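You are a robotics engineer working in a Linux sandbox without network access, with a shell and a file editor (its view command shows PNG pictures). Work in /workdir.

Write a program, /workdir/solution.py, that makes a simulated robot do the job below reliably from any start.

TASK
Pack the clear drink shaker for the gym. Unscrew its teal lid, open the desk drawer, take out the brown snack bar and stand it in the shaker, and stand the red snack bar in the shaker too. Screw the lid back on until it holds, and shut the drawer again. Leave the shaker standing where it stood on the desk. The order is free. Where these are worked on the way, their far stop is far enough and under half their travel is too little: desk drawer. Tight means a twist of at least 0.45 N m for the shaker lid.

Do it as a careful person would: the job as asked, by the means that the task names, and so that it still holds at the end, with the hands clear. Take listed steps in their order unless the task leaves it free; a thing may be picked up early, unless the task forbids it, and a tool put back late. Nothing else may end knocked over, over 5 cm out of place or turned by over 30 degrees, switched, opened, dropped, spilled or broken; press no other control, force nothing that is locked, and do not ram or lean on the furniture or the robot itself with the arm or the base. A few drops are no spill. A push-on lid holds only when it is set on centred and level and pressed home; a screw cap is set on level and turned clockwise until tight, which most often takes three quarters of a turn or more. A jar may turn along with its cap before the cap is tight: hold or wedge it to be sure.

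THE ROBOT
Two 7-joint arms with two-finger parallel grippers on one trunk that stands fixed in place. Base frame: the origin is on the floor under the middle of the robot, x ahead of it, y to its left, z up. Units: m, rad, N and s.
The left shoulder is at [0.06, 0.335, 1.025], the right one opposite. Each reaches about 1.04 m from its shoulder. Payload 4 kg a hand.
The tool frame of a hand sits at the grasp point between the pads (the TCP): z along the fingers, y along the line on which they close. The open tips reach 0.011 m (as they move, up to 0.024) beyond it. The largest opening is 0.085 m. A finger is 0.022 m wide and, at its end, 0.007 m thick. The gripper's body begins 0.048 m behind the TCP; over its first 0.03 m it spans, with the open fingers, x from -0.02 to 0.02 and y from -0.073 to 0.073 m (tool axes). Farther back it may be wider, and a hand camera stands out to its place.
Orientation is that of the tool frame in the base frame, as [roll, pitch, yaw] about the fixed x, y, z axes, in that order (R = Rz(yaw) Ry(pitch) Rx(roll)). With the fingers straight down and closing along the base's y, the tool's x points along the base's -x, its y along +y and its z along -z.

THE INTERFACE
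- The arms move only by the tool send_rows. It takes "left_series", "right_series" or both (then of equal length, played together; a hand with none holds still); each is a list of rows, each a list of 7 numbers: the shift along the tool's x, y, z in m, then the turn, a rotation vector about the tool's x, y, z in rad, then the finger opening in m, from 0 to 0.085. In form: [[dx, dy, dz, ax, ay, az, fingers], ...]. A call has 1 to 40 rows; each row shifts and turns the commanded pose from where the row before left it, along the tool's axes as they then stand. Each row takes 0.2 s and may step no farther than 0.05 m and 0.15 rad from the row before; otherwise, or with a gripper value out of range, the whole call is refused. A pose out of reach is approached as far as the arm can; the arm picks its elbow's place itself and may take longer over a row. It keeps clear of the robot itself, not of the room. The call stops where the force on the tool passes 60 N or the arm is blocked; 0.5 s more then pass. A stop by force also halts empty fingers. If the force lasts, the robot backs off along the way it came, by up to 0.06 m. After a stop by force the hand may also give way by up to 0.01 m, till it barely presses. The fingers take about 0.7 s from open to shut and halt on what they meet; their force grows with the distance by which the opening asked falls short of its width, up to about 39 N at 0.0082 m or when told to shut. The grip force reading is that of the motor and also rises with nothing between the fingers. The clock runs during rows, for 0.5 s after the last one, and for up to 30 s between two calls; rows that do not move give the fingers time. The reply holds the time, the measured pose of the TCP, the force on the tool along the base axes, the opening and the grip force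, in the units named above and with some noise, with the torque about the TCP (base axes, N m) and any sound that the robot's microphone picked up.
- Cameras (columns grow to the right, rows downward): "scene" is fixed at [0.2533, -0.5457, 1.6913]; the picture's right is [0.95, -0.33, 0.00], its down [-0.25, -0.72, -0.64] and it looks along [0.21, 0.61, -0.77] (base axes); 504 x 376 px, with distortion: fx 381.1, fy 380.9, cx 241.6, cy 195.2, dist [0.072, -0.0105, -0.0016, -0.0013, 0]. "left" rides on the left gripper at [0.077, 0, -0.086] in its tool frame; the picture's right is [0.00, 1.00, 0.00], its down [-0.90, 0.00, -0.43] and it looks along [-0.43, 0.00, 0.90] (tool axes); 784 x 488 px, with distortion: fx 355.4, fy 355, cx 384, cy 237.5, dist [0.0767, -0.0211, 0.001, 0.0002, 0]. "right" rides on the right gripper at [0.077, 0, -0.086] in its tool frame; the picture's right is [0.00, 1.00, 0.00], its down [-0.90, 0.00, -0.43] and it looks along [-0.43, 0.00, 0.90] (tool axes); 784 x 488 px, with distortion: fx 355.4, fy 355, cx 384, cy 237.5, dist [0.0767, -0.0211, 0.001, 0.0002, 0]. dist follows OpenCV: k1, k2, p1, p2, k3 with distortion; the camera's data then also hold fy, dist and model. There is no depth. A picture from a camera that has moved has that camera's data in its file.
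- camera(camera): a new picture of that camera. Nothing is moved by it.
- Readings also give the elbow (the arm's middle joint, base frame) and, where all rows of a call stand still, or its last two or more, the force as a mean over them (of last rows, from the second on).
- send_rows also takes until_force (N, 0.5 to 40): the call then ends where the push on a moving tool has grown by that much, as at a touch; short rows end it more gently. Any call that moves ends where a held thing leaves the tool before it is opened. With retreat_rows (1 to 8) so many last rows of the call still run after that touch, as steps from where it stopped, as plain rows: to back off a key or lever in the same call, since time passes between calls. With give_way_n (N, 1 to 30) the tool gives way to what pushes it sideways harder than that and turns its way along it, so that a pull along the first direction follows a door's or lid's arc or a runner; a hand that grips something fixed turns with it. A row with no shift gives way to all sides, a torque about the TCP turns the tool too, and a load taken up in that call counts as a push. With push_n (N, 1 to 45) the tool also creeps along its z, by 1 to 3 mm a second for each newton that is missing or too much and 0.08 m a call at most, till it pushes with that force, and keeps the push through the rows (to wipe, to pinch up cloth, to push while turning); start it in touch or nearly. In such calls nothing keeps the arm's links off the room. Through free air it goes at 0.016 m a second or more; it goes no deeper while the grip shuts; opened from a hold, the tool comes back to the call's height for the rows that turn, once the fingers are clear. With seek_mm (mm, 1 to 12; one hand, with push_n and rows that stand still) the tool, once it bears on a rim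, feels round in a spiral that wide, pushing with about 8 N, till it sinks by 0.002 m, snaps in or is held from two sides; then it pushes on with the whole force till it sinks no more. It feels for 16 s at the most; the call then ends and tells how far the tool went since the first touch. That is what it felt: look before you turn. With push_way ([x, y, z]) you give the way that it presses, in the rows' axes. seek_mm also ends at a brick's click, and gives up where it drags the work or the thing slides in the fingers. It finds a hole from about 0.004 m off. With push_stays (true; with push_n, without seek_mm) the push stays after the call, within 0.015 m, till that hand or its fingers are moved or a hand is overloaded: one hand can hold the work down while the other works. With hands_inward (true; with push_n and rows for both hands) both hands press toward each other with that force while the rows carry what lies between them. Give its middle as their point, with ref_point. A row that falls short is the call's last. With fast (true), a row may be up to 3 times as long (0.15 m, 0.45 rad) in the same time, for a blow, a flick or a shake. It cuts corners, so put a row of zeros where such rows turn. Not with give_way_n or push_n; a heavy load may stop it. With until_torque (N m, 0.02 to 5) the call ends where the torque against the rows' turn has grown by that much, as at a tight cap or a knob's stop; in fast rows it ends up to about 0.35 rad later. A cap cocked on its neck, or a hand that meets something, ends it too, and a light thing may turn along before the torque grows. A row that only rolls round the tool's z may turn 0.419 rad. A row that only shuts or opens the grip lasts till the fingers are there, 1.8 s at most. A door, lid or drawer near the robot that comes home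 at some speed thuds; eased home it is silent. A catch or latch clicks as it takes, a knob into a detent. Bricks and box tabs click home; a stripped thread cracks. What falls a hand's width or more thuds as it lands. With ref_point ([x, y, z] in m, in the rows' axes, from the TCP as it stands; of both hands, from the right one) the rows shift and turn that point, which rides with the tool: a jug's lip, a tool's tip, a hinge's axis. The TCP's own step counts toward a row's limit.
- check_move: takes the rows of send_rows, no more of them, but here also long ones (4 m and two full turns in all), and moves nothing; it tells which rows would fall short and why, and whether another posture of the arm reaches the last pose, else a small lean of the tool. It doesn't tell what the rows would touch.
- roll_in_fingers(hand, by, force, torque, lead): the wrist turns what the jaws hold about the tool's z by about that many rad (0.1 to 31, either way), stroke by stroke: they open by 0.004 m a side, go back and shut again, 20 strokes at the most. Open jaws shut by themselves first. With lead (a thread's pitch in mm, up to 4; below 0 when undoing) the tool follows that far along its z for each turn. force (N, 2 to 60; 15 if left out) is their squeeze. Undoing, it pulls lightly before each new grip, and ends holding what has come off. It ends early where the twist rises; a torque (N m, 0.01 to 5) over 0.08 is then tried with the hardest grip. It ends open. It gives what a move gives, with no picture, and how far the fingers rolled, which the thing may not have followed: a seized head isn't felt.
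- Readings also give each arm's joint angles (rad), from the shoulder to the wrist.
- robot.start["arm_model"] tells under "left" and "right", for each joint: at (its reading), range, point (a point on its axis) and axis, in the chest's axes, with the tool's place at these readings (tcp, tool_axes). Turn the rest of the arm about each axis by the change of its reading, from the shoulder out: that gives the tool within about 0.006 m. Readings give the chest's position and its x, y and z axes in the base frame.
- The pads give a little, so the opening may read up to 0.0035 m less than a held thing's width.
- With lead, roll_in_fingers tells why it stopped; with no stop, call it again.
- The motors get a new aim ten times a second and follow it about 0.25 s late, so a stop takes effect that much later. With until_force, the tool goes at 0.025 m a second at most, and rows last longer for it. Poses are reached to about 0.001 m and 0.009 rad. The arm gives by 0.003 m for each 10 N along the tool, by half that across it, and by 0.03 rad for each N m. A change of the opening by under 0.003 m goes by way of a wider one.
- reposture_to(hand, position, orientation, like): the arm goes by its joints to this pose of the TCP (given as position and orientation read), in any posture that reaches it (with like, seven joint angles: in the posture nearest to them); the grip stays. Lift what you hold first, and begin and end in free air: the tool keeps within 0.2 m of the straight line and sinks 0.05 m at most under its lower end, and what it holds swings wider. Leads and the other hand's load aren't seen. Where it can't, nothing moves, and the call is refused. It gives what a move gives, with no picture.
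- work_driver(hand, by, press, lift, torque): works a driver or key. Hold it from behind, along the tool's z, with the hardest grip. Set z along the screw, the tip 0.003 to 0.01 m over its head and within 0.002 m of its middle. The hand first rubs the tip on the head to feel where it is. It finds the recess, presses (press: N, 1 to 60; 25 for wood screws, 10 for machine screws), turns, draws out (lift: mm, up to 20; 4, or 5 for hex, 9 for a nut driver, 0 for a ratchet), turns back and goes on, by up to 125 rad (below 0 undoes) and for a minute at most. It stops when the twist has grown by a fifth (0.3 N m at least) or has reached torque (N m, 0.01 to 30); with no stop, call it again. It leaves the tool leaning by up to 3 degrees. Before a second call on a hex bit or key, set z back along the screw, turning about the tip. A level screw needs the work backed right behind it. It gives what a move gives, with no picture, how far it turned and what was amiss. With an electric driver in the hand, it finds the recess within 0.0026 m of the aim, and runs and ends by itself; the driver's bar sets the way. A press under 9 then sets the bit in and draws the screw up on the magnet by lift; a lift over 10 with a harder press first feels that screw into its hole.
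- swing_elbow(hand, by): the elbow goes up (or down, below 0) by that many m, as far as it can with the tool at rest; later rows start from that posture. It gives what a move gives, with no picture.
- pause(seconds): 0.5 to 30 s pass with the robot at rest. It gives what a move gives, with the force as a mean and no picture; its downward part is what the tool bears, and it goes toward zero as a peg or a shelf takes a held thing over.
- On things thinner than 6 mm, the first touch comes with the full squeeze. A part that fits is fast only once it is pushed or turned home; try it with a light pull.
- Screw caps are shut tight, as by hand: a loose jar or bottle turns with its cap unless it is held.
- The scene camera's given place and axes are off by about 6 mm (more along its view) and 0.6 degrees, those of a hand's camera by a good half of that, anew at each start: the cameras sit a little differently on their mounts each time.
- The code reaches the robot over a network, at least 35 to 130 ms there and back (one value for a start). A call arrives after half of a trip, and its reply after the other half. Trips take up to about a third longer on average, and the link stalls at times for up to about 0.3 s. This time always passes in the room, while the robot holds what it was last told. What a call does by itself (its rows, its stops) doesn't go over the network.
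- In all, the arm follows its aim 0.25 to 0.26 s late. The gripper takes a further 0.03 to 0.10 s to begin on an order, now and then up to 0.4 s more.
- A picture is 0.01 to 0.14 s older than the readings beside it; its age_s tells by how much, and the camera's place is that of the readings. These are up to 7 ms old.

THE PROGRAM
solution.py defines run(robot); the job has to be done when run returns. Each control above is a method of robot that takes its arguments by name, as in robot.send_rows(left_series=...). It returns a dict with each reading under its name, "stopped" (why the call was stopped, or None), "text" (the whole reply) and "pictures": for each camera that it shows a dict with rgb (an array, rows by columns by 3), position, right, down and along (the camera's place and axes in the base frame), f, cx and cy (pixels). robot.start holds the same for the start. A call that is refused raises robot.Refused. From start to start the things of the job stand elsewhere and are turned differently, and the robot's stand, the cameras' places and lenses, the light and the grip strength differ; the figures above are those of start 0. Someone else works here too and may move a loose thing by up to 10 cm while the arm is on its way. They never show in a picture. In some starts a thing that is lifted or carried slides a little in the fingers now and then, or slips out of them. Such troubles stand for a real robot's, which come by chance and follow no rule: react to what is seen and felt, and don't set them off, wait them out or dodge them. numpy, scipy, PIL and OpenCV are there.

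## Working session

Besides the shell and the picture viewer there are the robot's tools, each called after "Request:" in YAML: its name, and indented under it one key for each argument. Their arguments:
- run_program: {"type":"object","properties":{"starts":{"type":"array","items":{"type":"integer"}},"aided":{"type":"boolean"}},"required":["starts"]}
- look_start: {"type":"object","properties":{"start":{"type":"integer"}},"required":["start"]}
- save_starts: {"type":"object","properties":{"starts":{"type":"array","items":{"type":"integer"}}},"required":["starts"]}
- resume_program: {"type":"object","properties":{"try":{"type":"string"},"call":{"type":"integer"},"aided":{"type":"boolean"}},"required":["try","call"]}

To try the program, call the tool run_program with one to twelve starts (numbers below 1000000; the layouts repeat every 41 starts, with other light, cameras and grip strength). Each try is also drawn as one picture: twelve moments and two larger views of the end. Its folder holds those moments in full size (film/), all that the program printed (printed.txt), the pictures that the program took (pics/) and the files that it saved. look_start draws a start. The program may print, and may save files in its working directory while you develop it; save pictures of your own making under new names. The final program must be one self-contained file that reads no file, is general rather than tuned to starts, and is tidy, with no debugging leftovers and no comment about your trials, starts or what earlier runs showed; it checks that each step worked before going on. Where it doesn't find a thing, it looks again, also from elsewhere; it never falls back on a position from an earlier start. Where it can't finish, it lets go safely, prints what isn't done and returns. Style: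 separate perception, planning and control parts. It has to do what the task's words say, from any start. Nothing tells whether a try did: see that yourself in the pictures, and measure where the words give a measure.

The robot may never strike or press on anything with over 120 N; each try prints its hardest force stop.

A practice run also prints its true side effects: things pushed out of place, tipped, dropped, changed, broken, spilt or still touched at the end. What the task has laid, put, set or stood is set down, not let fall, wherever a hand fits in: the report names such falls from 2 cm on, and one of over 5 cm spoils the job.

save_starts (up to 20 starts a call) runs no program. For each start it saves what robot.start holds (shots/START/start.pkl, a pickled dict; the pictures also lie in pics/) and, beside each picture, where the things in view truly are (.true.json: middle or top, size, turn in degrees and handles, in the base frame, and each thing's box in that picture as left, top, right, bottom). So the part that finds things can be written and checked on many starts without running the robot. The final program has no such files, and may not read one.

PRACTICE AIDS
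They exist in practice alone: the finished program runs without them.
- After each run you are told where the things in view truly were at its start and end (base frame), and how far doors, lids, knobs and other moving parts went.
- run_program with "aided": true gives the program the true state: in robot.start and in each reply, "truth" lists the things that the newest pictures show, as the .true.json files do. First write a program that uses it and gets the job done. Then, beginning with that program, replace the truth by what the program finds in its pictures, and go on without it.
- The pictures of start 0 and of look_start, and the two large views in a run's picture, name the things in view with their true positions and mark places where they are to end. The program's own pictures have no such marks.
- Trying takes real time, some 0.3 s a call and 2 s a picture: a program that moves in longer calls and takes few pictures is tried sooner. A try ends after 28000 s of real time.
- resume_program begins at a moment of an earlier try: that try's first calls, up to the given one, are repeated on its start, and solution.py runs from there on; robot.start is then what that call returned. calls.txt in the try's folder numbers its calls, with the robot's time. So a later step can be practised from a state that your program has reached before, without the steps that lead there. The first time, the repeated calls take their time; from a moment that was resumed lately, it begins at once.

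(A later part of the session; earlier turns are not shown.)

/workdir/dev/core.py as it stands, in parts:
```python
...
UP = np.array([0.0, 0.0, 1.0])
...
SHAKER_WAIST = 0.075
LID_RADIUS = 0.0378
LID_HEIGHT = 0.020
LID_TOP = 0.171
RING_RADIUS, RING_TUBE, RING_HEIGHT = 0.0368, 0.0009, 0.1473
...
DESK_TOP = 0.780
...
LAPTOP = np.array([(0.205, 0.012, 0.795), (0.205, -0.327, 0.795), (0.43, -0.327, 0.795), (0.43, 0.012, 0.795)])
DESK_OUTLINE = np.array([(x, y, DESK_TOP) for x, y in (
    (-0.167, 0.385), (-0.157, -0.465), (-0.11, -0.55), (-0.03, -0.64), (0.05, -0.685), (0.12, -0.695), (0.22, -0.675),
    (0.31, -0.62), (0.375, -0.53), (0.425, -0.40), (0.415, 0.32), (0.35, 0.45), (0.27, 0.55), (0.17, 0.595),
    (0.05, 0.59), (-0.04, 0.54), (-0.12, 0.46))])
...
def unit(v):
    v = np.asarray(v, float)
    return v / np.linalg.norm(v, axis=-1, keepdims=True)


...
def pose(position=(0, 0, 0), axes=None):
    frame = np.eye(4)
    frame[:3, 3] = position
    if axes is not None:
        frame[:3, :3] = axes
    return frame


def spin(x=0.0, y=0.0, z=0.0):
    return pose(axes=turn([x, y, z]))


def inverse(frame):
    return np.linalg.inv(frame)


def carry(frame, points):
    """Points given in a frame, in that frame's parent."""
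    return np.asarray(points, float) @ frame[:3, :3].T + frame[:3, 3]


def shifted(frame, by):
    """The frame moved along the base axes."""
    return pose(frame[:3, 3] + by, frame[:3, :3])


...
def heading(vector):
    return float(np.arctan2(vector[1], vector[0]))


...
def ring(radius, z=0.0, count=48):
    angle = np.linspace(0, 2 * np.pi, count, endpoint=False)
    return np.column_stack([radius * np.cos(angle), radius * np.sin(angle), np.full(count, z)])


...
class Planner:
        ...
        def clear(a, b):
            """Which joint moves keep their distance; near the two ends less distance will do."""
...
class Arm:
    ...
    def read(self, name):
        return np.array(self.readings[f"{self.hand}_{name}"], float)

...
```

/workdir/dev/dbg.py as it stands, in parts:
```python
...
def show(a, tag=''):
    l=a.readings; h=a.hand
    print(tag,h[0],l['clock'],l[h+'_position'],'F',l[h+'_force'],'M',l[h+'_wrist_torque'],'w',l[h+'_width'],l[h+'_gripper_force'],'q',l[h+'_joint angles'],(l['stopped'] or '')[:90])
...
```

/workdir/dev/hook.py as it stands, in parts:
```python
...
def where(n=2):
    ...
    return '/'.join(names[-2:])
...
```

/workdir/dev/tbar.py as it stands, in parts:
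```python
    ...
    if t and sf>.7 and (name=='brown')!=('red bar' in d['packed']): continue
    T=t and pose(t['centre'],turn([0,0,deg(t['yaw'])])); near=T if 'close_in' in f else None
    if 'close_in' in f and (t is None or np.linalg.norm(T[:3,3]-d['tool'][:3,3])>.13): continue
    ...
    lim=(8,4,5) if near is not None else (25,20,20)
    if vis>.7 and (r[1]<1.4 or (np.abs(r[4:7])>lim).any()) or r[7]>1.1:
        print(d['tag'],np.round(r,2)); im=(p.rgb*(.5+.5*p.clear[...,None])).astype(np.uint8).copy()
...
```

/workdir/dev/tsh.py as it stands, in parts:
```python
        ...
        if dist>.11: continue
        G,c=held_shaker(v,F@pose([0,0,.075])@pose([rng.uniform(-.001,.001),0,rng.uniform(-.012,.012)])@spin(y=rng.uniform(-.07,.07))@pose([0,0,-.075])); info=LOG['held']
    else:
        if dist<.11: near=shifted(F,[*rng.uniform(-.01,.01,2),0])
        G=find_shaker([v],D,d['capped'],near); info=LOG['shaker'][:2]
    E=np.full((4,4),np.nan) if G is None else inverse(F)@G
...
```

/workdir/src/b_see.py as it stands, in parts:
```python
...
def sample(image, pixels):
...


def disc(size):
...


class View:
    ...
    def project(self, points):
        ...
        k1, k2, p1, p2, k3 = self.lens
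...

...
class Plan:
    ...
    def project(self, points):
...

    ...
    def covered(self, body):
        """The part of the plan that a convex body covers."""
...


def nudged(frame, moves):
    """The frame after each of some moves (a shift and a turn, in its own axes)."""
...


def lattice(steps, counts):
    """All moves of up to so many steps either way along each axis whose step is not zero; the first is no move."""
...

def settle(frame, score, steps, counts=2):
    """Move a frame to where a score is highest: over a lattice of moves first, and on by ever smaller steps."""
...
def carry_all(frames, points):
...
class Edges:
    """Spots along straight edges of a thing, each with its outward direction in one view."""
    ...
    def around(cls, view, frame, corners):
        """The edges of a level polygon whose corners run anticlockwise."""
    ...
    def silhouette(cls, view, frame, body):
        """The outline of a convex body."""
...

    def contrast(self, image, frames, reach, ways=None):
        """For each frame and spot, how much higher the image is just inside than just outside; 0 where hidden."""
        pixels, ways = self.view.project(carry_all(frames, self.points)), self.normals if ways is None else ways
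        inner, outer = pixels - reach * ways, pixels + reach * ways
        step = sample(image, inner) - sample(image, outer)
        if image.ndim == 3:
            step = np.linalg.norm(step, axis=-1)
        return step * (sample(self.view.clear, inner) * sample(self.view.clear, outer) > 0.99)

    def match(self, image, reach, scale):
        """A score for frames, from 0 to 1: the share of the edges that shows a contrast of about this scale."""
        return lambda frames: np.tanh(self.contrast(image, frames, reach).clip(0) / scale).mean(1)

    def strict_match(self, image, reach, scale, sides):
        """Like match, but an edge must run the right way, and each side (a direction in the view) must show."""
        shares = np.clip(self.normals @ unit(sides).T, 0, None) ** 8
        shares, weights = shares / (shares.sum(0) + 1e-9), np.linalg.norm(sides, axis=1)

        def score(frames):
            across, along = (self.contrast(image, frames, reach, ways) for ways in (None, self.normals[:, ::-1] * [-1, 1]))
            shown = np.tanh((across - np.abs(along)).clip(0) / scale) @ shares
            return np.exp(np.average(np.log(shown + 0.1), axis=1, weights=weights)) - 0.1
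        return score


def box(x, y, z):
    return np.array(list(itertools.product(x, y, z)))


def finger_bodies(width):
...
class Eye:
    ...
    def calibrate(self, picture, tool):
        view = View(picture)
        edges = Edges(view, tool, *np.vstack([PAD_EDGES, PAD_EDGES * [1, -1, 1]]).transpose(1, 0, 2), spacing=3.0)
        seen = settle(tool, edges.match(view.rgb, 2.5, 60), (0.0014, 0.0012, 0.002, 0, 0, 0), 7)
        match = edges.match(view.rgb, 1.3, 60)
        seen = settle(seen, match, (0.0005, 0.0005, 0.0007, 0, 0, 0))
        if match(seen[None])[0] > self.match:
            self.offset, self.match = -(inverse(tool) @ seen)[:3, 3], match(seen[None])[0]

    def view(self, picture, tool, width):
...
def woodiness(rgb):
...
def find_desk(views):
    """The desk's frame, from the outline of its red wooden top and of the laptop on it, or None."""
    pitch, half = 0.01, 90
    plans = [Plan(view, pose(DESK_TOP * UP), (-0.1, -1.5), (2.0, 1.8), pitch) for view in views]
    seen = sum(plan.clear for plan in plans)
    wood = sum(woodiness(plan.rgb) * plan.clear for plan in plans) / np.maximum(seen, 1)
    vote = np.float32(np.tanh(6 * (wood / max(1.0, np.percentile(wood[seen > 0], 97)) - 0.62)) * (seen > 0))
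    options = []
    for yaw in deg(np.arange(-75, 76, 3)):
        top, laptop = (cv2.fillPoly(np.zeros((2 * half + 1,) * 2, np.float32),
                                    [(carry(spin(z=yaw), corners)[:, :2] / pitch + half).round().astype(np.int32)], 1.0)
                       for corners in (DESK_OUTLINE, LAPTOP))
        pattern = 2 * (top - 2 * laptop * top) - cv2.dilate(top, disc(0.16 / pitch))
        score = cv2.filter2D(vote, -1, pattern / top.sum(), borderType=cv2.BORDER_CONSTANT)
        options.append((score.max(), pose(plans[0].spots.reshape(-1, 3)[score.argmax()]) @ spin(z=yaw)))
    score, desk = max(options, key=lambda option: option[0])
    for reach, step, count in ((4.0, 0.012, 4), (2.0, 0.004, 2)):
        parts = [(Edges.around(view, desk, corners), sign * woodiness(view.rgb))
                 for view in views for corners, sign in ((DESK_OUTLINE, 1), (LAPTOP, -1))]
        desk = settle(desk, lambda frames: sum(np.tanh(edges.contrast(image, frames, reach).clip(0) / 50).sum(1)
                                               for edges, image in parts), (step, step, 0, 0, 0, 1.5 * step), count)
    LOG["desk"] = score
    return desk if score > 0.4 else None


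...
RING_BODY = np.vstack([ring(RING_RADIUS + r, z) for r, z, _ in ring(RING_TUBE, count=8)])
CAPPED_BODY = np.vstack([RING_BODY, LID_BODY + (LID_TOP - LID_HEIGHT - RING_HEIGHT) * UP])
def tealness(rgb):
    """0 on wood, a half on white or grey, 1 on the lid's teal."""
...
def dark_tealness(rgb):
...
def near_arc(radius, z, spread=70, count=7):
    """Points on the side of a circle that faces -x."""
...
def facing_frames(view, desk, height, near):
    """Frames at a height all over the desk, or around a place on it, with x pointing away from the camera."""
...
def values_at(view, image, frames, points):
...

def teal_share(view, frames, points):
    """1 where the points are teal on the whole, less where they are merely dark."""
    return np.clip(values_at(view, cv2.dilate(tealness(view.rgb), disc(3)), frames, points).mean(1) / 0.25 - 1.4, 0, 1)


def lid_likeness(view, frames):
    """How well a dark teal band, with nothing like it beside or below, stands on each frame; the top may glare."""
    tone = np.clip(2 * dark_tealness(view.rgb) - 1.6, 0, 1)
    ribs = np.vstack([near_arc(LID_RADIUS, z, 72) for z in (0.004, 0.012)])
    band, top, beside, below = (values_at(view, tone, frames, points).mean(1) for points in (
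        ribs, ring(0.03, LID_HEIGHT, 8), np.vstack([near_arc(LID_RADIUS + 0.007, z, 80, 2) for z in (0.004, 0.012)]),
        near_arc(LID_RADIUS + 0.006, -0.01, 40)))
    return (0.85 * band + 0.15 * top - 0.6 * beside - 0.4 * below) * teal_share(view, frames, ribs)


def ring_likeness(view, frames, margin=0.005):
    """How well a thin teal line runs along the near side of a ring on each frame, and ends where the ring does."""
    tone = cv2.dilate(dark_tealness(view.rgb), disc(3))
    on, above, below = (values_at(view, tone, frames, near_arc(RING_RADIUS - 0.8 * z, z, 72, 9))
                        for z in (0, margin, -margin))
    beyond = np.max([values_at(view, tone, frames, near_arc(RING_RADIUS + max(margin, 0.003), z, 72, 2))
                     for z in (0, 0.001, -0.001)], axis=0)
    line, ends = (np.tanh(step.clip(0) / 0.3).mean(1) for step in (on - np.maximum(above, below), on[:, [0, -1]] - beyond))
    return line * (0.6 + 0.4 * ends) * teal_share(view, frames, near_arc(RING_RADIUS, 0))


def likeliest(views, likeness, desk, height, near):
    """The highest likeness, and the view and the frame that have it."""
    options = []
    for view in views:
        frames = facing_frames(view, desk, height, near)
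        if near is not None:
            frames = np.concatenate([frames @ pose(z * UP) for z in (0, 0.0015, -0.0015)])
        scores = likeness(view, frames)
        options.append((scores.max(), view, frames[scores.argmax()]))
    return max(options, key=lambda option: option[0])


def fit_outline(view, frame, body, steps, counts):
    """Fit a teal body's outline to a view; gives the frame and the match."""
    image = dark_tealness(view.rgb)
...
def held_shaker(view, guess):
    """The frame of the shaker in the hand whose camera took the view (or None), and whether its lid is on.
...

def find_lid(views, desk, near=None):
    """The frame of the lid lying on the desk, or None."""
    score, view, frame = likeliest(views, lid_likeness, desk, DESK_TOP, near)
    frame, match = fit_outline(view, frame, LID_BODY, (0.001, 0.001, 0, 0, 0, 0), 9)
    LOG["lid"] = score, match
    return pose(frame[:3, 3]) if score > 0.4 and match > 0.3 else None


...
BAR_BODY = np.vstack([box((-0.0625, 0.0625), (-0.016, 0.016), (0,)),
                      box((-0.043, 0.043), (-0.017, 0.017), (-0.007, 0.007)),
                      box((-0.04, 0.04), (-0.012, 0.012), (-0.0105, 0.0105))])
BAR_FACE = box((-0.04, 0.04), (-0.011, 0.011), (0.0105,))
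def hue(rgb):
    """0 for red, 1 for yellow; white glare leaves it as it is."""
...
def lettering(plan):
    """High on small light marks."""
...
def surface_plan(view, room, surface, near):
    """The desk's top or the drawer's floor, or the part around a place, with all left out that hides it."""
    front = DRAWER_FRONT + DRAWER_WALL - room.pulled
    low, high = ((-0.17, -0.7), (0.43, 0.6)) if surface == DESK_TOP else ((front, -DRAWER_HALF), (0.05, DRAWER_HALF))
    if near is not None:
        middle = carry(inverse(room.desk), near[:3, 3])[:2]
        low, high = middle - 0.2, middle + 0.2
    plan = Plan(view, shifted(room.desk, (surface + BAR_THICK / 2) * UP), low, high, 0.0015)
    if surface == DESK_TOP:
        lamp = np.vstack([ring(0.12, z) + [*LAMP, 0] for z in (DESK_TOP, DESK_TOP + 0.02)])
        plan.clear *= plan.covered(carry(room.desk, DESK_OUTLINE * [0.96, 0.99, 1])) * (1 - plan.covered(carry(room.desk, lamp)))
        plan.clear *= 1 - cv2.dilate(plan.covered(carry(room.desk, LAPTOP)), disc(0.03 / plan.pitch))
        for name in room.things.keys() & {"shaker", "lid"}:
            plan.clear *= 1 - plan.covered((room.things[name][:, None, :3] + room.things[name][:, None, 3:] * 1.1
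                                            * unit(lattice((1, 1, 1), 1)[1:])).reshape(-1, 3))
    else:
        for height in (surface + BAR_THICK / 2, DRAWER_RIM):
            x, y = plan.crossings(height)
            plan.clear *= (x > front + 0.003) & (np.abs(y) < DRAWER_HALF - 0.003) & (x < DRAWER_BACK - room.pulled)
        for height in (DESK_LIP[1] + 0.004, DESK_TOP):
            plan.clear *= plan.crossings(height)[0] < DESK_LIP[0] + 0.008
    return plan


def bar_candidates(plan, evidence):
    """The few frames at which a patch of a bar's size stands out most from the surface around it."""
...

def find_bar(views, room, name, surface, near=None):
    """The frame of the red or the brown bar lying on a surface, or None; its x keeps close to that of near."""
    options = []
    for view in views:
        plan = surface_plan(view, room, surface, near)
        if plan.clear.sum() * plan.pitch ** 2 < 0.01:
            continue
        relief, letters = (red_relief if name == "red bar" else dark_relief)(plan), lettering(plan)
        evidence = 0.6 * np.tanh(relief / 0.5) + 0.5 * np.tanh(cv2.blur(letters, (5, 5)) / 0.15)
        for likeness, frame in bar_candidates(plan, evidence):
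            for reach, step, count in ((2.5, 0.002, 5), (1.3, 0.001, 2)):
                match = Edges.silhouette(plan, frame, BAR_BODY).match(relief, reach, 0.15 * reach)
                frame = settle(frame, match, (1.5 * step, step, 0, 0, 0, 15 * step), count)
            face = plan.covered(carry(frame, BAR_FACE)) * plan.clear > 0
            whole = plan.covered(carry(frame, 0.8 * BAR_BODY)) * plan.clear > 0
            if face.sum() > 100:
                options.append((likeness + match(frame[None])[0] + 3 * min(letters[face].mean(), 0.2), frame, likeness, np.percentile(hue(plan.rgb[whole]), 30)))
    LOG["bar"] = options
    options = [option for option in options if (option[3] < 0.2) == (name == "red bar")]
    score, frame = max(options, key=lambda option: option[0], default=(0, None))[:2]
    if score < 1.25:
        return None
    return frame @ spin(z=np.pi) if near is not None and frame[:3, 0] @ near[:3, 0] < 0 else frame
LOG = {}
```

View /workdir/pics/m.png

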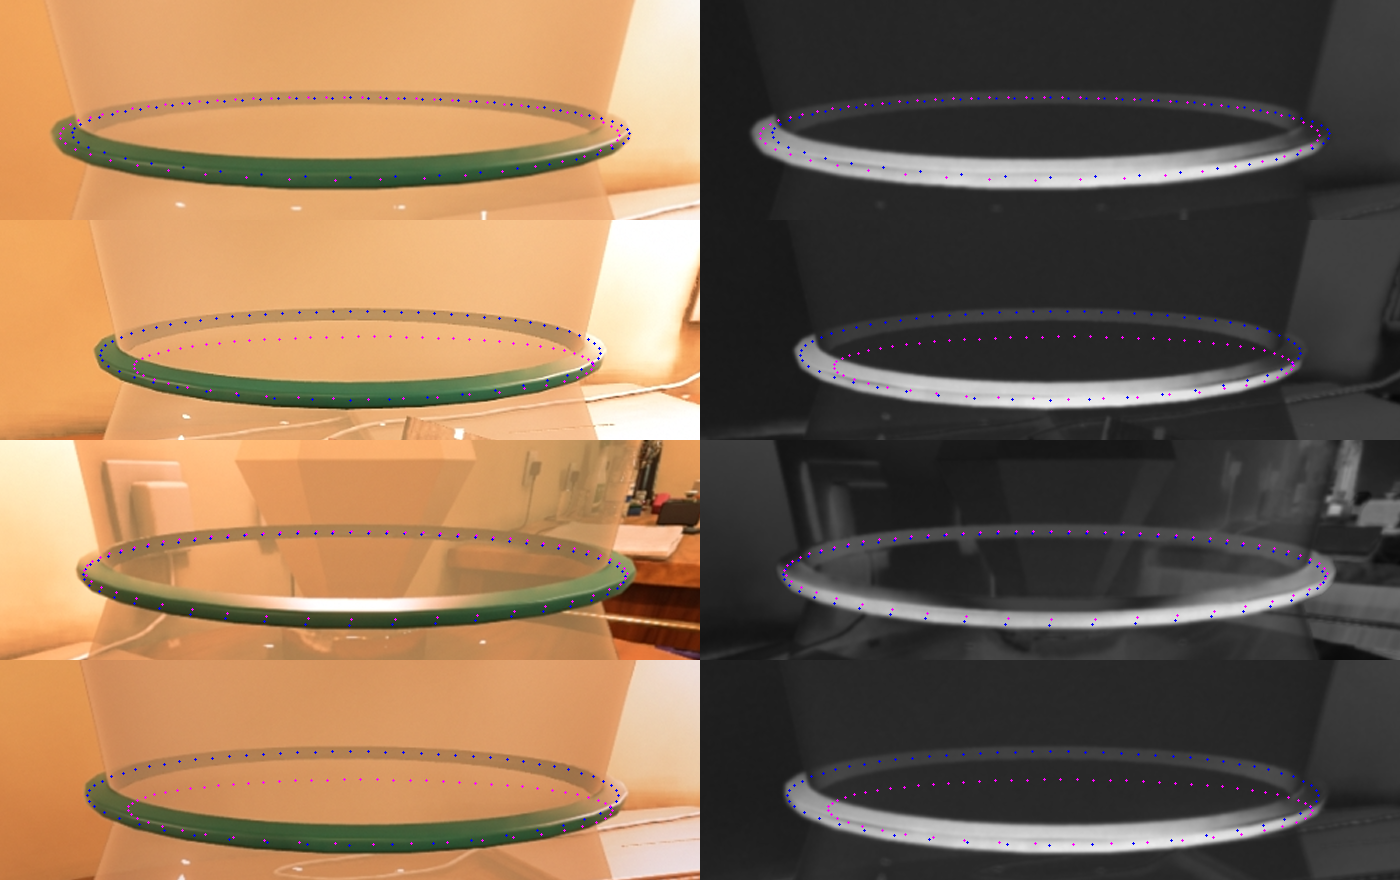

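```bash
cd /workdir && python - <<'E'
s=open('src/b_see.py').read()
a=s.index('def teal_share'); b=s.index('def find_lid')
s=s[:a]+'''def teal_share(view, frames, points):
    """1 where the points are teal on the whole, less where they are as red as the wood."""
    return np.clip(5 * values_at(view, cv2.dilate(tealness(view.rgb), disc(3)), frames, points).mean(1) - 1.1, 0, 1)


def lid_likeness(view, frames):
    """How well a dark teal band, with nothing like it beside or below, stands on each frame; the top may glare."""
    tone = np.clip(2 * dark_tealness(view.rgb) - 1.6, 0, 1)
    ribs = np.vstack([near_arc(LID_RADIUS, z, 72) for z in (0.004, 0.012)])
    band, top, beside, below = (values_at(view, tone, frames, points).mean(1) for points in (
        ribs, ring(0.03, LID_HEIGHT, 8), np.vstack([near_arc(LID_RADIUS + 0.007, z, 80, 2) for z in (0.004, 0.012)]),
        near_arc(LID_RADIUS + 0.006, -0.01, 40)))
    return (0.85 * band + 0.15 * top - 0.6 * beside - 0.4 * below) * teal_share(view, frames, ribs)


def line_likeness(view, frames, margin, spread):
    """How well a thin teal line runs along the near side of a ring on each frame."""
    tone = cv2.dilate(dark_tealness(view.rgb), disc(3))
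    on, above, below = (values_at(view, tone, frames, near_arc(RING_RADIUS - 0.8 * z, z, spread, 9))
                        for z in (0, margin, -margin))
    line = np.tanh((on - np.maximum(above, below)).clip(0) / 0.3).mean(1)
    return line * teal_share(view, frames, near_arc(RING_RADIUS, 0, spread))


def ring_likeness(view, frames):
    """How well such a line runs on each frame and also ends where the ring does."""
    tone = cv2.dilate(dark_tealness(view.rgb), disc(3))
    on, *beyond = (values_at(view, tone, frames, near_arc(RING_RADIUS + out, z, 72, 2))
                   for out, z in ((0, 0), (0.005, 0), (0.005, 0.001), (0.005, -0.001)))
    ends = np.tanh((on - np.max(beyond, axis=0)).clip(0) / 0.3).mean(1)
    return line_likeness(view, frames, 0.005, 72) * (0.6 + 0.4 * ends)


def likeliest(views, likeness, desk, height, near):
    """The highest likeness, and the view and the frame that have it."""
    options = []
    for view in views:
        frames = facing_frames(view, desk, height, near)
        if near is not None:
            frames = np.concatenate([frames @ pose(z * UP) for z in (0, 0.0015, -0.0015)])
        scores = likeness(view, frames)
        options.append((scores.max(), view, frames[scores.argmax()]))
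    return max(options, key=lambda option: option[0])


def outline_match(view, frame, body, reach):
    """A score for frames near this one: how well a teal body's outline shows, at its sides and its foot above all."""
    right, down = unit(np.diff(view.project(carry(frame, [(0, 0.01, 0), (0, 0, 0), (0, 0, -0.01)])), axis=0) + 1e-9)
    sides = np.array([right, -right, down, -0.3 * down])
    return Edges.silhouette(view, frame, body).strict_match(dark_tealness(view.rgb), reach, 0.4, sides)


def fit_outline(view, frame, body, steps, counts):
    """Fit a teal body's outline to a view; gives the frame and the match."""
    frame = settle(frame, outline_match(view, frame, body, 1.8), steps, counts)
    match = outline_match(view, frame, body, 1.4)
    frame = settle(frame, match, np.multiply(steps, 0.5), 1)
    return frame, match(frame[None])[0]


def find_shaker(views, desk, capped, near=None):
    """The frame of the shaker standing on the desk, from its teal lid or the teal ring round its neck, or None."""
    likeness, height = (lid_likeness, LID_TOP - LID_HEIGHT) if capped else (ring_likeness, RING_HEIGHT)
    score, view, frame = likeliest(views, likeness, desk, DESK_TOP + height, near)
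    frame[2, 3] = DESK_TOP + RING_HEIGHT
    close = np.linalg.norm(frame[:3, 3] - view.place) < 0.35
    steps = (0.002, 0.0008, 0.0006, 0, 0, 0) if close else (0.003, 0.002, 0, 0, 0, 0)
    frame, match = fit_outline(view, frame, CAPPED_BODY if capped else RING_BODY, steps, (12, 6, 6, 0, 0, 0))
    LOG["shaker"] = score, match, frame[2, 3] - DESK_TOP - RING_HEIGHT
    return pose([*frame[:2, 3], DESK_TOP]) if score > 0.45 and match > 0.25 else None


def shaker_in_fingers(view, guess, held):
    """The frame of the shaker between the fingers of the hand that took the view (or None), and whether it is capped.

    Standing, it may be a little off along the desk; held, it may have slid along its axis or swung between the pads.
    """
    waist, neck = guess @ pose(SHAKER_WAIST * UP), pose((RING_HEIGHT - SHAKER_WAIST) * UP)
    facing = spin(z=heading(-carry(inverse(waist), view.place)))
    steps, counts = (((0, 0.0007, 0.0004, 0, 0.01, 0), (0, 5, 50, 0, 17, 0)) if held else
                     ((0.0007, 0.0007, 0.0004, 0, 0, 0), (24, 9, 8, 0, 0, 0)))
    trials, body = nudged(waist @ facing, lattice(steps, counts)), carry(neck, RING_BODY)
    line = line_likeness(view, trials @ neck, 0.002, 45)
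    likely = trials[np.argsort(-line)[:3000]][:np.sum(line >= 0.8 * line.max())]
    waist = likely[outline_match(view, likely[0], body, 2.5)(likely).argmax()]
    waist, match = fit_outline(view, waist, body, np.multiply(steps, 0.5), 3)
    band = values_at(view, dark_tealness(view.rgb), (waist @ neck)[None], near_arc(LID_RADIUS, 0.0075, 60))
    LOG["held"] = line.max(), match
    frame = waist @ inverse(facing) @ pose(-SHAKER_WAIST * UP)
    return frame if line.max() > 0.6 and match > 0.2 else None, bool(np.median(band) > 1.15)


'''+s[b:]
open('src/b_see.py','w').write(s)
s=open('dev/tsh.py').read()
s=s.replace("G,c=held_shaker(v,","G,c=shaker_in_fingers(v,").replace("@pose([0,0,-.075]));","@pose([0,0,-.075]),True);")
s=s.replace("""        if dist<.11: near=shifted(F,[*rng.uniform(-.01,.01,2),0])
        G=find_shaker([v],D,d['capped'],near); info=LOG['shaker'][:2]""","""        if dist<.11: G,c=shaker_in_fingers(v,F@pose([rng.uniform(-.01,.01),rng.uniform(-.003,.003),0]),False); info=LOG['held']
        else: G=find_shaker([v],D,d['capped'],near); info=LOG['shaker'][:2]""")
open('dev/tsh.py','w').write(s)
E
./build stub; cd dev; (python tsh.py stand > /tmp/a & python tsh.py hand >/tmp/b ; wait); tail -n 22 /tmp/a /tmp/b
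```

```text
==> /tmp/a <==
013_0_050_r [ 0.08  1.    1.    0.46  3.16 -2.28 -0.7   0.  ]
013_0_213_l [ 0.08  0.    1.    0.31  6.61  4.64 -1.03  0.  ]
017_0_278_l [ 0.08  0.    1.    0.39  5.9   3.77 -1.15  0.  ]
017_18_295_l [ 0.09  0.    1.    0.41  4.08  1.45 -1.05  0.  ]
017_20_100_l [ 0.08  1.    1.    0.62  3.2   2.15 -0.37  0.  ]
017_5_261_r [ 0.08  0.    1.    0.44  2.45 -2.6   0.4   0.  ]
018_1_155_l [ 0.08  0.    1.    0.36  2.31  2.79 -0.7   0.  ]
018_1_253_l [ 0.08  0.    1.    0.37  2.42  3.21 -0.4   0.  ]
018_1_297_l [ 0.08  0.    1.    0.41  2.53  2.59 -0.3   0.  ]
018_12_139_r [ 0.16  0.    0.97  0.47  3.79 -0.7   0.    0.  ]
018_16_340_r [ 0.08  0.    1.    0.53 -3.54 -1.09  0.8   0.  ]
018_8_054_l [ 0.15  1.    0.84  0.44 13.89  4.47  0.    0.  ]
0.32 s each
0 0 45 min [1.  0.3] max [1.   0.74] median [ 1.    0.51  0.34 -0.12 -0.1   0.  ] sd [1.65 1.34 0.47 0.  ]
0 1 23 min [1.   0.42] max [1.   0.64] median [ 1.    0.51  1.14  0.04 -0.1   0.  ] sd [1.2  1.13 0.44 0.  ]
0.11 0 45 min [0.96 0.38] max [1.  0.8] median [0.99 0.63 1.15 0.01 0.   0.  ] sd [0.81 0.71 0.   0.  ]
0.11 1 23 min [0.84 0.44] max [1.  0.8] median [ 1.    0.69 -0.28  0.33  0.    0.  ] sd [2.98 1.09 0.   0.  ]
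0.2 0 46 min [0.73 0.31] max [1.   0.87] median [0.99 0.78 0.6  0.06 0.   0.  ] sd [1.12 0.64 0.   0.  ]
0.2 1 23 min [0.82 0.68] max [0.99 0.96] median [0.92 0.9  1.69 0.35 0.   0.  ] sd [1.34 0.65 0.   0.  ]

==> /tmp/b <==
013_0_050_r [ 0.08  1.    1.    0.41  3.27 -2.01 -0.88  2.35]
017_0_053_r [ 0.08  1.    1.    0.41  3.24 -1.71 -0.57  2.09]
017_0_278_l [ 0.08  0.    1.    0.4   2.3   1.71 -1.97  2.12]
017_18_295_l [ 0.09  0.    1.    0.37  2.19 -0.35 -2.4   2.77]
017_20_100_l [ 0.08  1.    1.    0.62  0.15  0.48  0.18 -0.28]
018_12_142_r [ 0.08  0.    1.    0.39  2.84 -0.09 -2.58  2.86]
018_17_354_r [ 0.08  0.    1.    0.34  5.29 -2.67 -3.28  4.21]
018_8_057_l [0.08 1.   1.   0.51 0.68 0.61 0.18 0.86]
0.45 s each
0 0 45 min [1.   0.32] max [1.   0.74] median [ 1.    0.48  0.15 -0.09 -0.08  0.23] sd [1.09 0.81 0.9  1.06]
0 1 23 min [1.   0.41] max [1.   0.62] median [ 1.    0.5   0.39  0.13 -0.08  0.31] sd [1.11 0.94 0.53 0.79]
```

```bash
cd /workdir && python - <<'E'
s=open('src/b_see.py').read()
s=s.replace("options.append((likeness + match(frame[None])[0] + 3 * min(letters[face].mean(), 0.2), frame,","options.append((2 * likeness + match(frame[None])[0] + 3 * min(letters[face].mean(), 0.2), frame,")
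open('src/b_see.py','w').write(s)
s=open('dev/tbar.py').read()
s=s.replace("r[1]<1.4","r[1]<2.0").replace("r[7]>1.1","r[7]>1.6")
open('dev/tbar.py','w').write(s)
E
./build stub; cd dev; (python tbar.py red 'overview' 022 > /tmp/a; python tbar.py red 'take_bar-close_in' > /tmp/c &  python tbar.py brown 'view_from' >/tmp/b ; wait; cp ../pics/m.png ../pics/m1.png; python tbar.py brown 'take_bar-close_in' >/tmp/d ); tail -n 16 /tmp/a /tmp/c /tmp/b /tmp/d
```

```text
==> /tmp/a <==
022_44_012_l [ 1.    1.76  0.49  0.13 -1.02  0.22  0.49  0.    0.    0.  ]
022_50_013_l [ 1.    1.49  0.49  0.11 -5.13 21.53  2.5   0.99  0.28  0.2 ]
022_50_014_r [  0.8    1.63   0.53   0.16 -15.9   -7.28   3.69   0.94   0.29   0.18]
022_55_013_l [ 1.    1.62  0.42  0.1  11.4  -6.19 -2.5   0.96  0.3   0.16]
022_55_014_r [1.   1.96 0.56 0.1  5.   4.55 0.41 0.   0.   0.  ]
022_62_008_l [ 1.    1.84  0.53  0.15  1.93  8.02 -0.79  0.    0.    0.  ]
022_78_013_l [  1.     1.67   0.46   0.07 -17.69  -3.88   1.5    0.     0.     0.  ]
022_80_012_l [ 1.    1.47  0.47  0.12 -1.51 30.11  0.77  0.    0.    0.  ]
24 16 score [1.47 1.56 2.06] hue [0.07 0.12 0.16] err sd [7.6 9.8 1.7] false [0.   0.95 1.06]

==> /tmp/c <==
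30 30 score [3.07 3.12 3.23] hue [0.09 0.1  0.15] err sd [1.1 0.7 0.3] false [0. 0. 0.]

==> /tmp/b <==
013_0_238_l [0.   0.   0.   0.   0.   0.   0.   1.73 0.52 0.32]
013_0_267_l [0.   0.   0.   0.   0.   0.   0.   1.65 0.49 0.38]
013_0_269_l [0.   0.   0.   0.   0.   0.   0.   1.79 0.52 0.33]
017_0_162_r [ 1.    2.21  0.52  0.3   8.52 -0.1  -6.27  1.66  0.49  0.39]
017_18_040_r [1.   2.75 0.66 0.33 1.47 0.24 0.35 1.86 0.4  0.37]
018_16_039_l [ 1.    2.55  0.63  0.3   0.14  5.72 -1.12  1.88  0.4   0.37]
018_20_045_r [ 1.    1.93  0.4   0.32 -1.39  2.45  7.21  1.13  0.32  0.29]
018_20_171_l [ 1.    2.88  0.68  0.31 -1.02  3.8   0.21  1.71  0.41  0.33]
018_20_182_l [0.   0.   0.   0.   0.   0.   0.   1.73 0.38 0.37]
018_20_194_l [0.   0.   0.   0.   0.   0.   0.   1.74 0.37 0.38]
018_4_042_r [ 0.95  2.87  0.78  0.32  8.26 -3.86 -0.69  1.76  0.38  0.37]
018_6_043_r [ 1.    2.95  0.71  0.34 -3.09  0.47  1.09  1.83  0.38  0.36]
018_8_043_r [1.   2.2  0.53 0.29 3.81 1.94 2.21 1.76 0.37 0.32]
020_16_040_l [ 1.    2.58  0.63  0.29 -2.44  6.35 -0.69  1.89  0.41  0.36]
020_20_171_l [ 1.    2.85  0.66  0.31 -1.03  2.31  0.21  1.8   0.42  0.33]
76 37 score [1.93 2.18 2.7 ] hue [0.29 0.32 0.35] err sd [4.9 2.7 3.6] false [1.37 1.75 1.89]

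==> /tmp/d <==
013_0_167_l [  0.97   2.52   0.63   0.3    9.55 -11.12   4.8    1.4    0.39   0.36]
017_0_171_l [ 0.94  2.43  0.63  0.29 20.72  4.06  0.62  0.    0.    0.  ]
018_12_227_r [1.   2.68 0.68 0.31 2.99 4.11 2.06 1.84 0.81 0.35]
018_8_219_l [ 1.    2.63  0.66  0.26  0.48 -4.69  3.71  1.23  0.38  0.36]
16 16 score [2.43 2.56 2.75] hue [0.26 0.31 0.34] err sd [5.9 3.8 1.9] false [1.33 1.46 1.84]
```

View /workdir/pics/m.png

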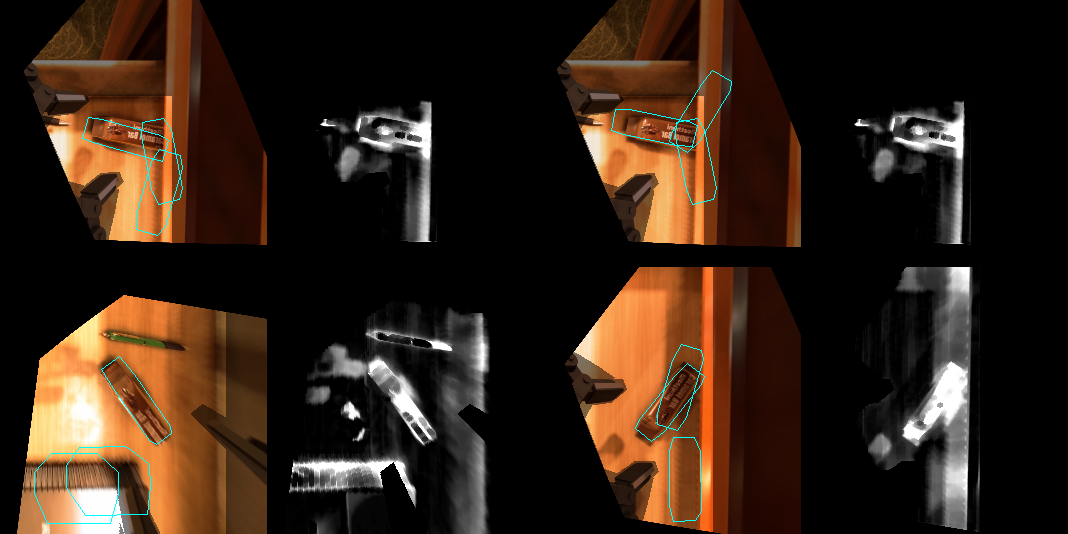

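View /workdir/pics/m1.png

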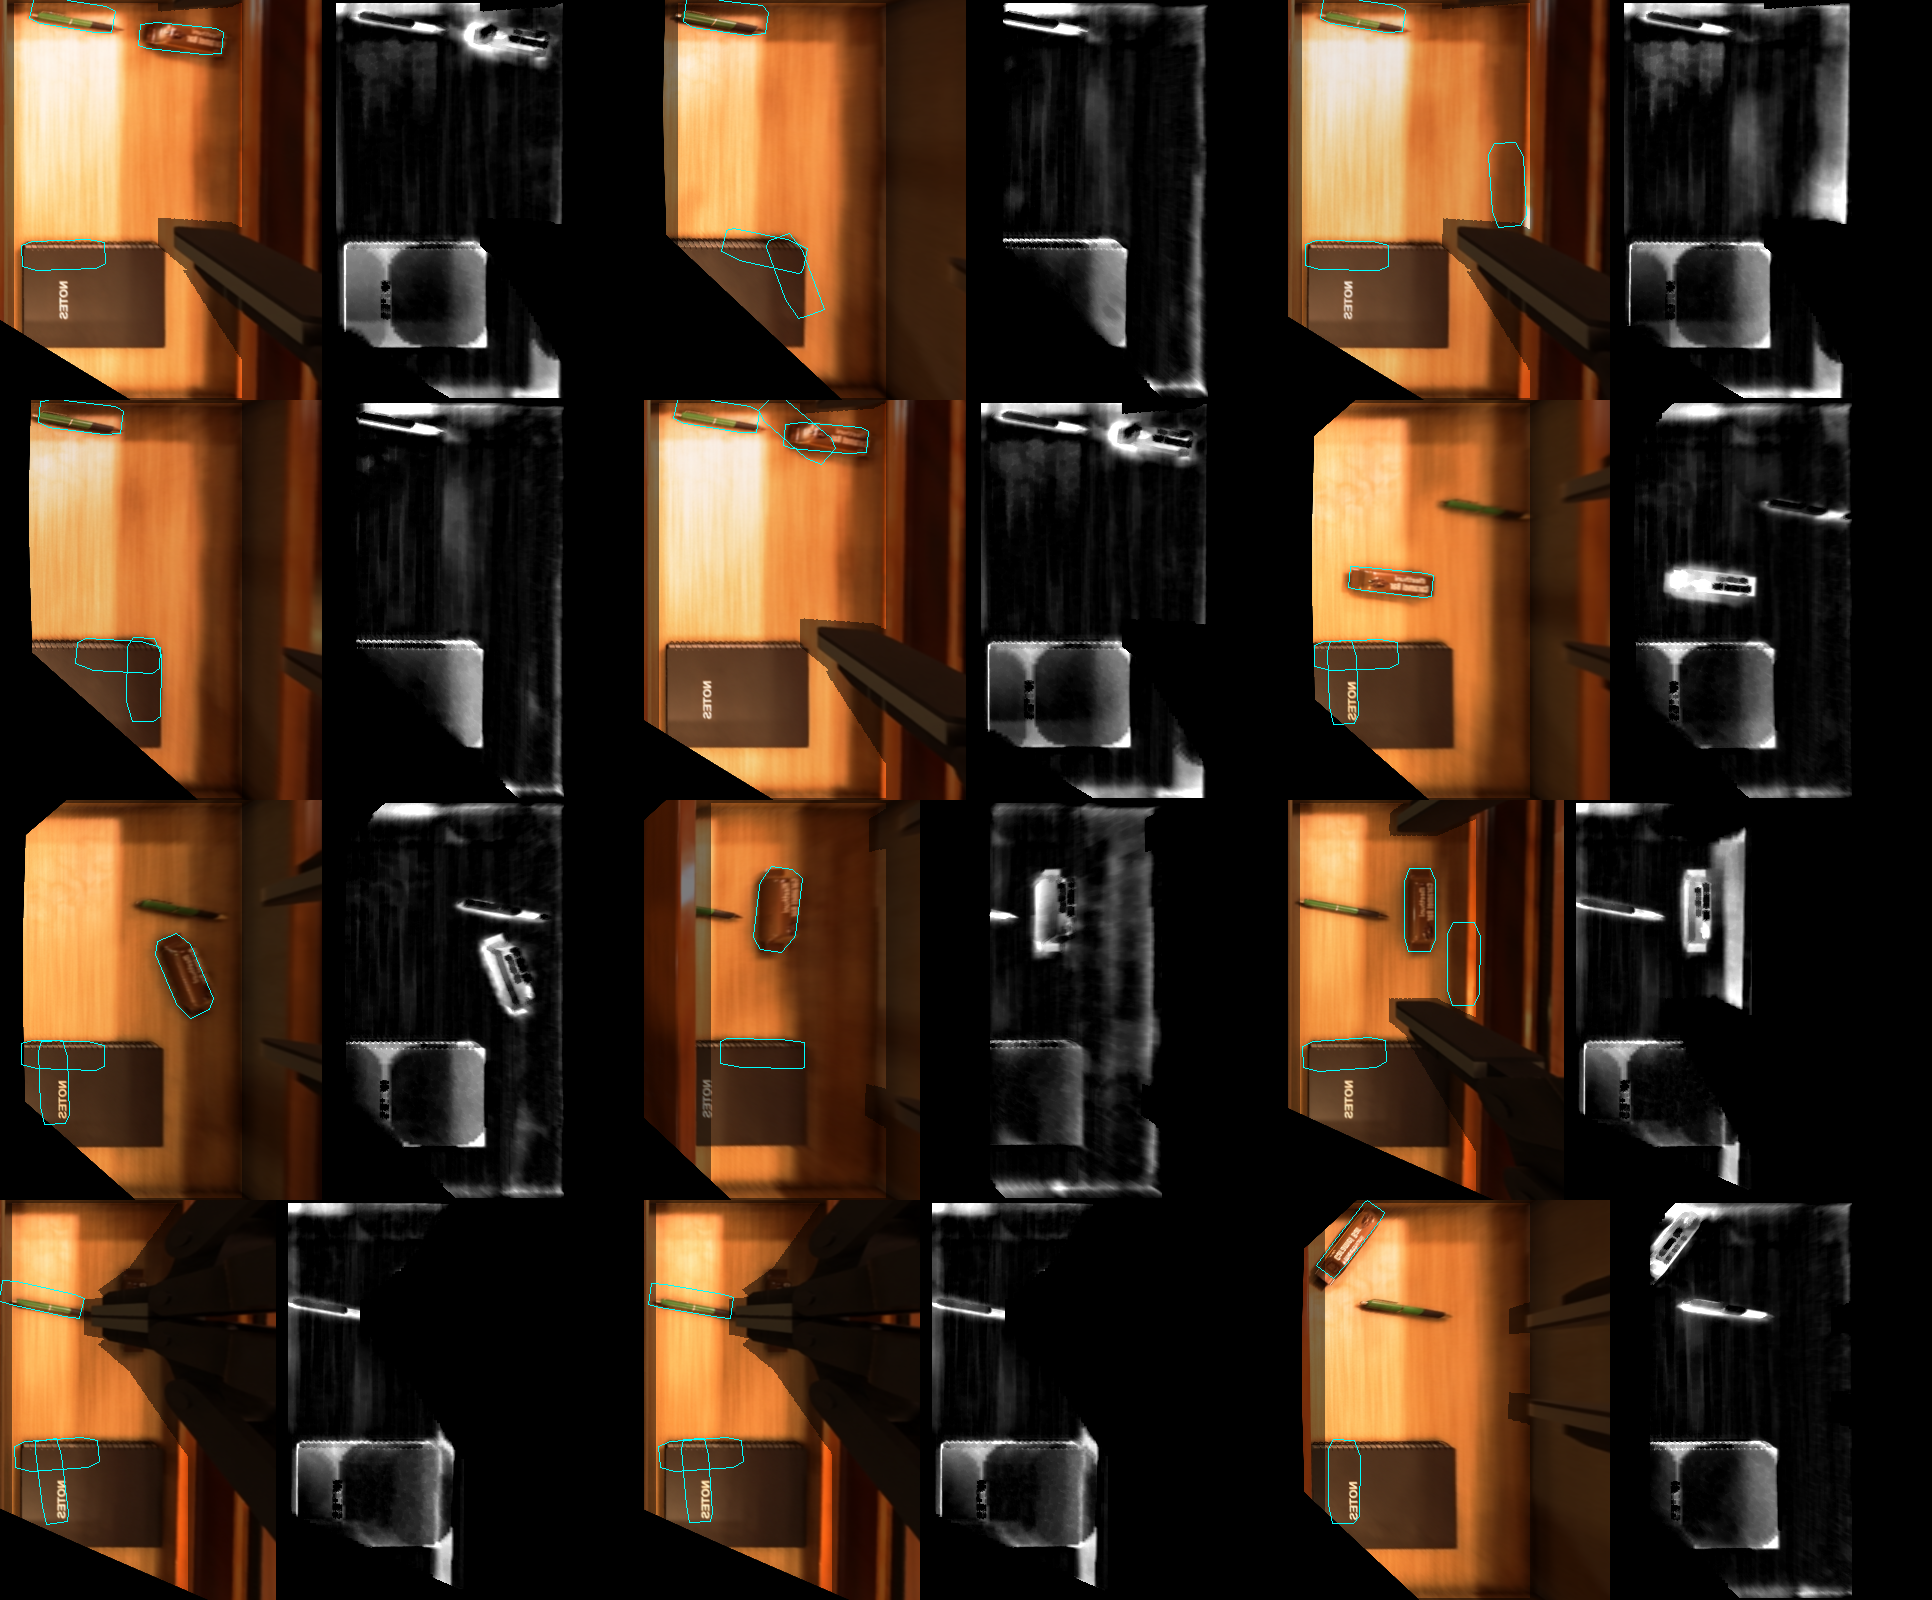

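```bash
cd /workdir && python - <<'E'
s=open('src/b_see.py').read()
a=s.index('    def contrast'); b=s.index('def box(')
s=s[:a]+'''    def contrast(self, image, frames, reach, ways=None):
        """For each frame and spot, how much higher the image is just inside than just outside; nan where hidden."""
        pixels, ways = self.view.project(carry_all(frames, self.points)), self.normals if ways is None else ways
        inner, outer = pixels - reach * ways, pixels + reach * ways
        step = sample(image, inner) - sample(image, outer)
        if image.ndim == 3:
            step = np.linalg.norm(step, axis=-1)
        return np.where(sample(self.view.clear, inner) * sample(self.view.clear, outer) > 0.99, step, np.nan)

    def match(self, image, reach, scale):
        """A score for frames: how many of the spots show a contrast of about this scale."""
        return lambda frames: np.nansum(np.tanh(self.contrast(image, frames, reach).clip(0) / scale), axis=1)

    def strict_match(self, image, reach, scale, sides):
        """A score from 0 to 1, for which an edge must run the right way and each side of the thing must show.

        The sides are directions in the view; their lengths tell how much they count.
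        """
        shares = np.clip(self.normals @ unit(sides).T, 0, None) ** 8
        shares, weights = shares / (shares.sum(0) + 1e-9), np.linalg.norm(sides, axis=1)

        def score(frames):
            across, along = (self.contrast(image, frames, reach, ways) for ways in (None, self.normals[:, ::-1] * [-1, 1]))
            shown = np.nan_to_num(np.tanh((across - np.abs(along)).clip(0) / scale), nan=0.3) @ shares
            return np.exp(np.average(np.log(shown + 0.1), axis=1, weights=weights)) - 0.1
        return score


'''+s[b:]
s=s.replace('''        if match(seen[None])[0] > self.match:
            self.offset, self.match = -(inverse(tool) @ seen)[:3, 3], match(seen[None])[0]
''','''        share = match(seen[None])[0] / len(edges.points)
        if share > self.match:
            self.offset, self.match = -(inverse(tool) @ seen)[:3, 3], share
''')
s=s.replace('''        parts = [(Edges.around(view, desk, corners), sign * woodiness(view.rgb))
                 for view in views for corners, sign in ((DESK_OUTLINE, 1), (LAPTOP, -1))]
        desk = settle(desk, lambda frames: sum(np.tanh(edges.contrast(image, frames, reach).clip(0) / 50).sum(1)
                                               for edges, image in parts), (step, step, 0, 0, 0, 1.5 * step), count)
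''','''        matches = [Edges.around(view, desk, corners).match(sign * woodiness(view.rgb), reach, 50)
                   for view in views for corners, sign in ((DESK_OUTLINE, 1), (LAPTOP, -1))]
        desk = settle(desk, lambda frames: sum(match(frames) for match in matches), (step, step, 0, 0, 0, 1.5 * step), count)
''')
s=s.replace("DESK_LIP[0] + 0.008","DESK_LIP[0] + 0.002")
a=s.index('def find_bar')
s=s[:a]+'''def fit_bar(plan, relief, frame, near):
    """Fit a bar's outline to a plan, leaning a little toward where it was; gives the frame and the match."""
    def familiar(frames):
        return 0.0 if near is None else 0.06 * np.exp(-np.sum((frames[:, :2, 3] - near[:2, 3]) ** 2, axis=1) / 0.012 ** 2)

    for reach, step, count in ((2.5, 0.002, 6), (1.3, 0.001, 2)):
        along, across = (inverse(plan.frame) @ frame)[:2, :2].T
        match = Edges.silhouette(plan, frame, BAR_BODY).strict_match(
            relief, reach, 0.15 * reach, np.array([across, -across, 0.4 * along, -0.4 * along]))
        frame = settle(frame, lambda frames: match(frames) + familiar(frames), (1.5 * step, step, 0, 0, 0, 15 * step), count)
    return frame, match(frame[None])[0]


def find_bar(views, room, name, surface, near=None, lenient=False):
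    """The frame of the red or the brown bar lying on a surface, or None; its x keeps close to that of near."""
    red = name == "red bar"
    options = []
    for view in views:
        plan = surface_plan(view, room, surface, near)
        if plan.clear.sum() * plan.pitch ** 2 < 0.01:
            continue
        relief, letters = (red_relief if red else dark_relief)(plan), lettering(plan)
        evidence = 0.6 * np.tanh(relief / 0.5) + 0.5 * np.tanh(cv2.blur(letters, (5, 5)) / 0.15)
        for likeness, frame in bar_candidates(plan, evidence):
            frame, match = fit_bar(plan, relief, frame, near)
            face, whole = (plan.covered(carry(frame, body)) * plan.clear > 0 for body in (BAR_FACE, 0.8 * BAR_BODY))
            if face.sum() > 100:
                options.append((2 * likeness + match + 3 * min(letters[face].mean(), 0.2), frame, likeness, np.percentile(hue(plan.rgb[whole]), 30)))
    LOG["bar"] = options
    options = [option for option in options if (option[3] < 0.2) == red]
    score, frame = max(options, key=lambda option: option[0], default=(0, None))[:2]
    if score < (1.2 if red else 1.9) - 0.35 * lenient:
        return None
    return frame @ spin(z=np.pi) if near is not None and frame[:3, 0] @ near[:3, 0] < 0 else frame
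LOG = {}
'''
open('src/b_see.py','w').write(s)
s=open('dev/tbar.py').read()
s=s.replace("near=T if 'close_in' in f else None","near=T@pose([.006,.004,0]) if t and 'close_in' in f else None").replace("r[1]<2.0","r[1]<(1.4 if name=='red' else 2.0)").replace("r[7]>1.6","r[7]>1.5")
open('dev/tbar.py','w').write(s)
E
./build stub; cd dev; (python tbar.py red 'overview' 022 > /tmp/a; python tbar.py red 'take_bar-close_in' > /tmp/c &  python tbar.py brown 'view_from' >/tmp/b ; wait; cp ../pics/m.png ../pics/m1.png; python tbar.py brown 'take_bar-close_in' >/tmp/d ); tail -n 16 /tmp/a /tmp/c /tmp/b /tmp/d
```

```text
==> /tmp/a <==
022_80_012_l [ 1.    1.34  0.47  0.12 -1.16 30.63  3.56  0.    0.    0.  ]
24 16 score [1.34 1.48 1.98] hue [0.09 0.12 0.15] err sd [6.6 8.7 3.1] false [0.   0.87 1.06]

==> /tmp/c <==
30 30 score [3.08 3.1  3.22] hue [0.09 0.1  0.15] err sd [0.9 0.7 0.4] false [0.   0.   1.46]

==> /tmp/b <==
017_18_040_r [1.   2.61 0.66 0.33 1.86 0.96 0.78 1.77 0.4  0.37]
017_20_045_r [1.   1.94 0.42 0.32 0.09 4.55 5.06 0.92 0.32 0.29]
017_5_045_l [  1.     2.08   0.54   0.29 -10.41   1.24  -0.36   1.5    0.41   0.35]
018_15_045_l [ 1.    2.94  0.78  0.35  1.58  3.38 -0.06  1.66  0.39  0.35]
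018_16_039_l [ 1.    2.43  0.63  0.3  -0.31  5.76 -2.63  1.77  0.4   0.36]
018_20_045_r [ 1.    1.78  0.4   0.32 -0.66  4.76  6.99  0.91  0.32  0.29]
018_20_171_l [ 1.    2.94  0.71  0.31 -0.65  3.81  0.    1.64  0.4   0.33]
018_20_182_l [0.   0.   0.   0.   0.   0.   0.   1.56 0.38 0.37]
018_20_194_l [0.   0.   0.   0.   0.   0.   0.   1.56 0.37 0.38]
018_4_042_r [ 0.95  2.74  0.78  0.32  7.14 -3.81 -1.12  1.74  0.38  0.37]
018_6_043_r [ 1.    2.88  0.71  0.34 -2.69  0.48  1.09  1.7   0.38  0.36]
018_8_043_r [1.   2.07 0.53 0.3  4.53 3.3  2.85 1.66 0.37 0.32]
020_16_040_l [ 1.    2.48  0.63  0.29 -1.77  5.12 -1.12  1.77  0.41  0.36]
020_20_045_r [ 1.    1.87  0.43  0.32 -0.32  4.3   5.92  0.91  0.33  0.29]
020_20_171_l [ 1.    2.91  0.7   0.31 -0.65  2.06  0.    1.63  0.41  0.33]
76 37 score [1.78 2.05 2.61] hue [0.29 0.32 0.35] err sd [4.8 3.  4.7] false [1.24 1.65 1.77]

==> /tmp/d <==
013_0_167_l [0.88 2.35 0.59 0.29 5.39 5.1  0.72 1.19 0.34 0.36]
017_0_171_l [0.86 2.28 0.57 0.28 5.04 4.21 2.22 0.   0.   0.  ]
017_18_215_r [ 1.    2.74  0.73  0.32 -0.83 -0.79 -5.14  1.53  0.5   0.28]
018_12_227_r [1.   2.48 0.68 0.31 4.25 3.71 1.2  1.97 0.8  0.33]
020_16_172_r [ 1.    2.6   0.65  0.28 -1.65 -4.59 -3.27  1.32  0.43  0.37]
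16 16 score [2.28 2.35 2.7 ] hue [0.25 0.31 0.34] err sd [2.9 2.9 2.1] false [1.19 1.49 1.97]
```

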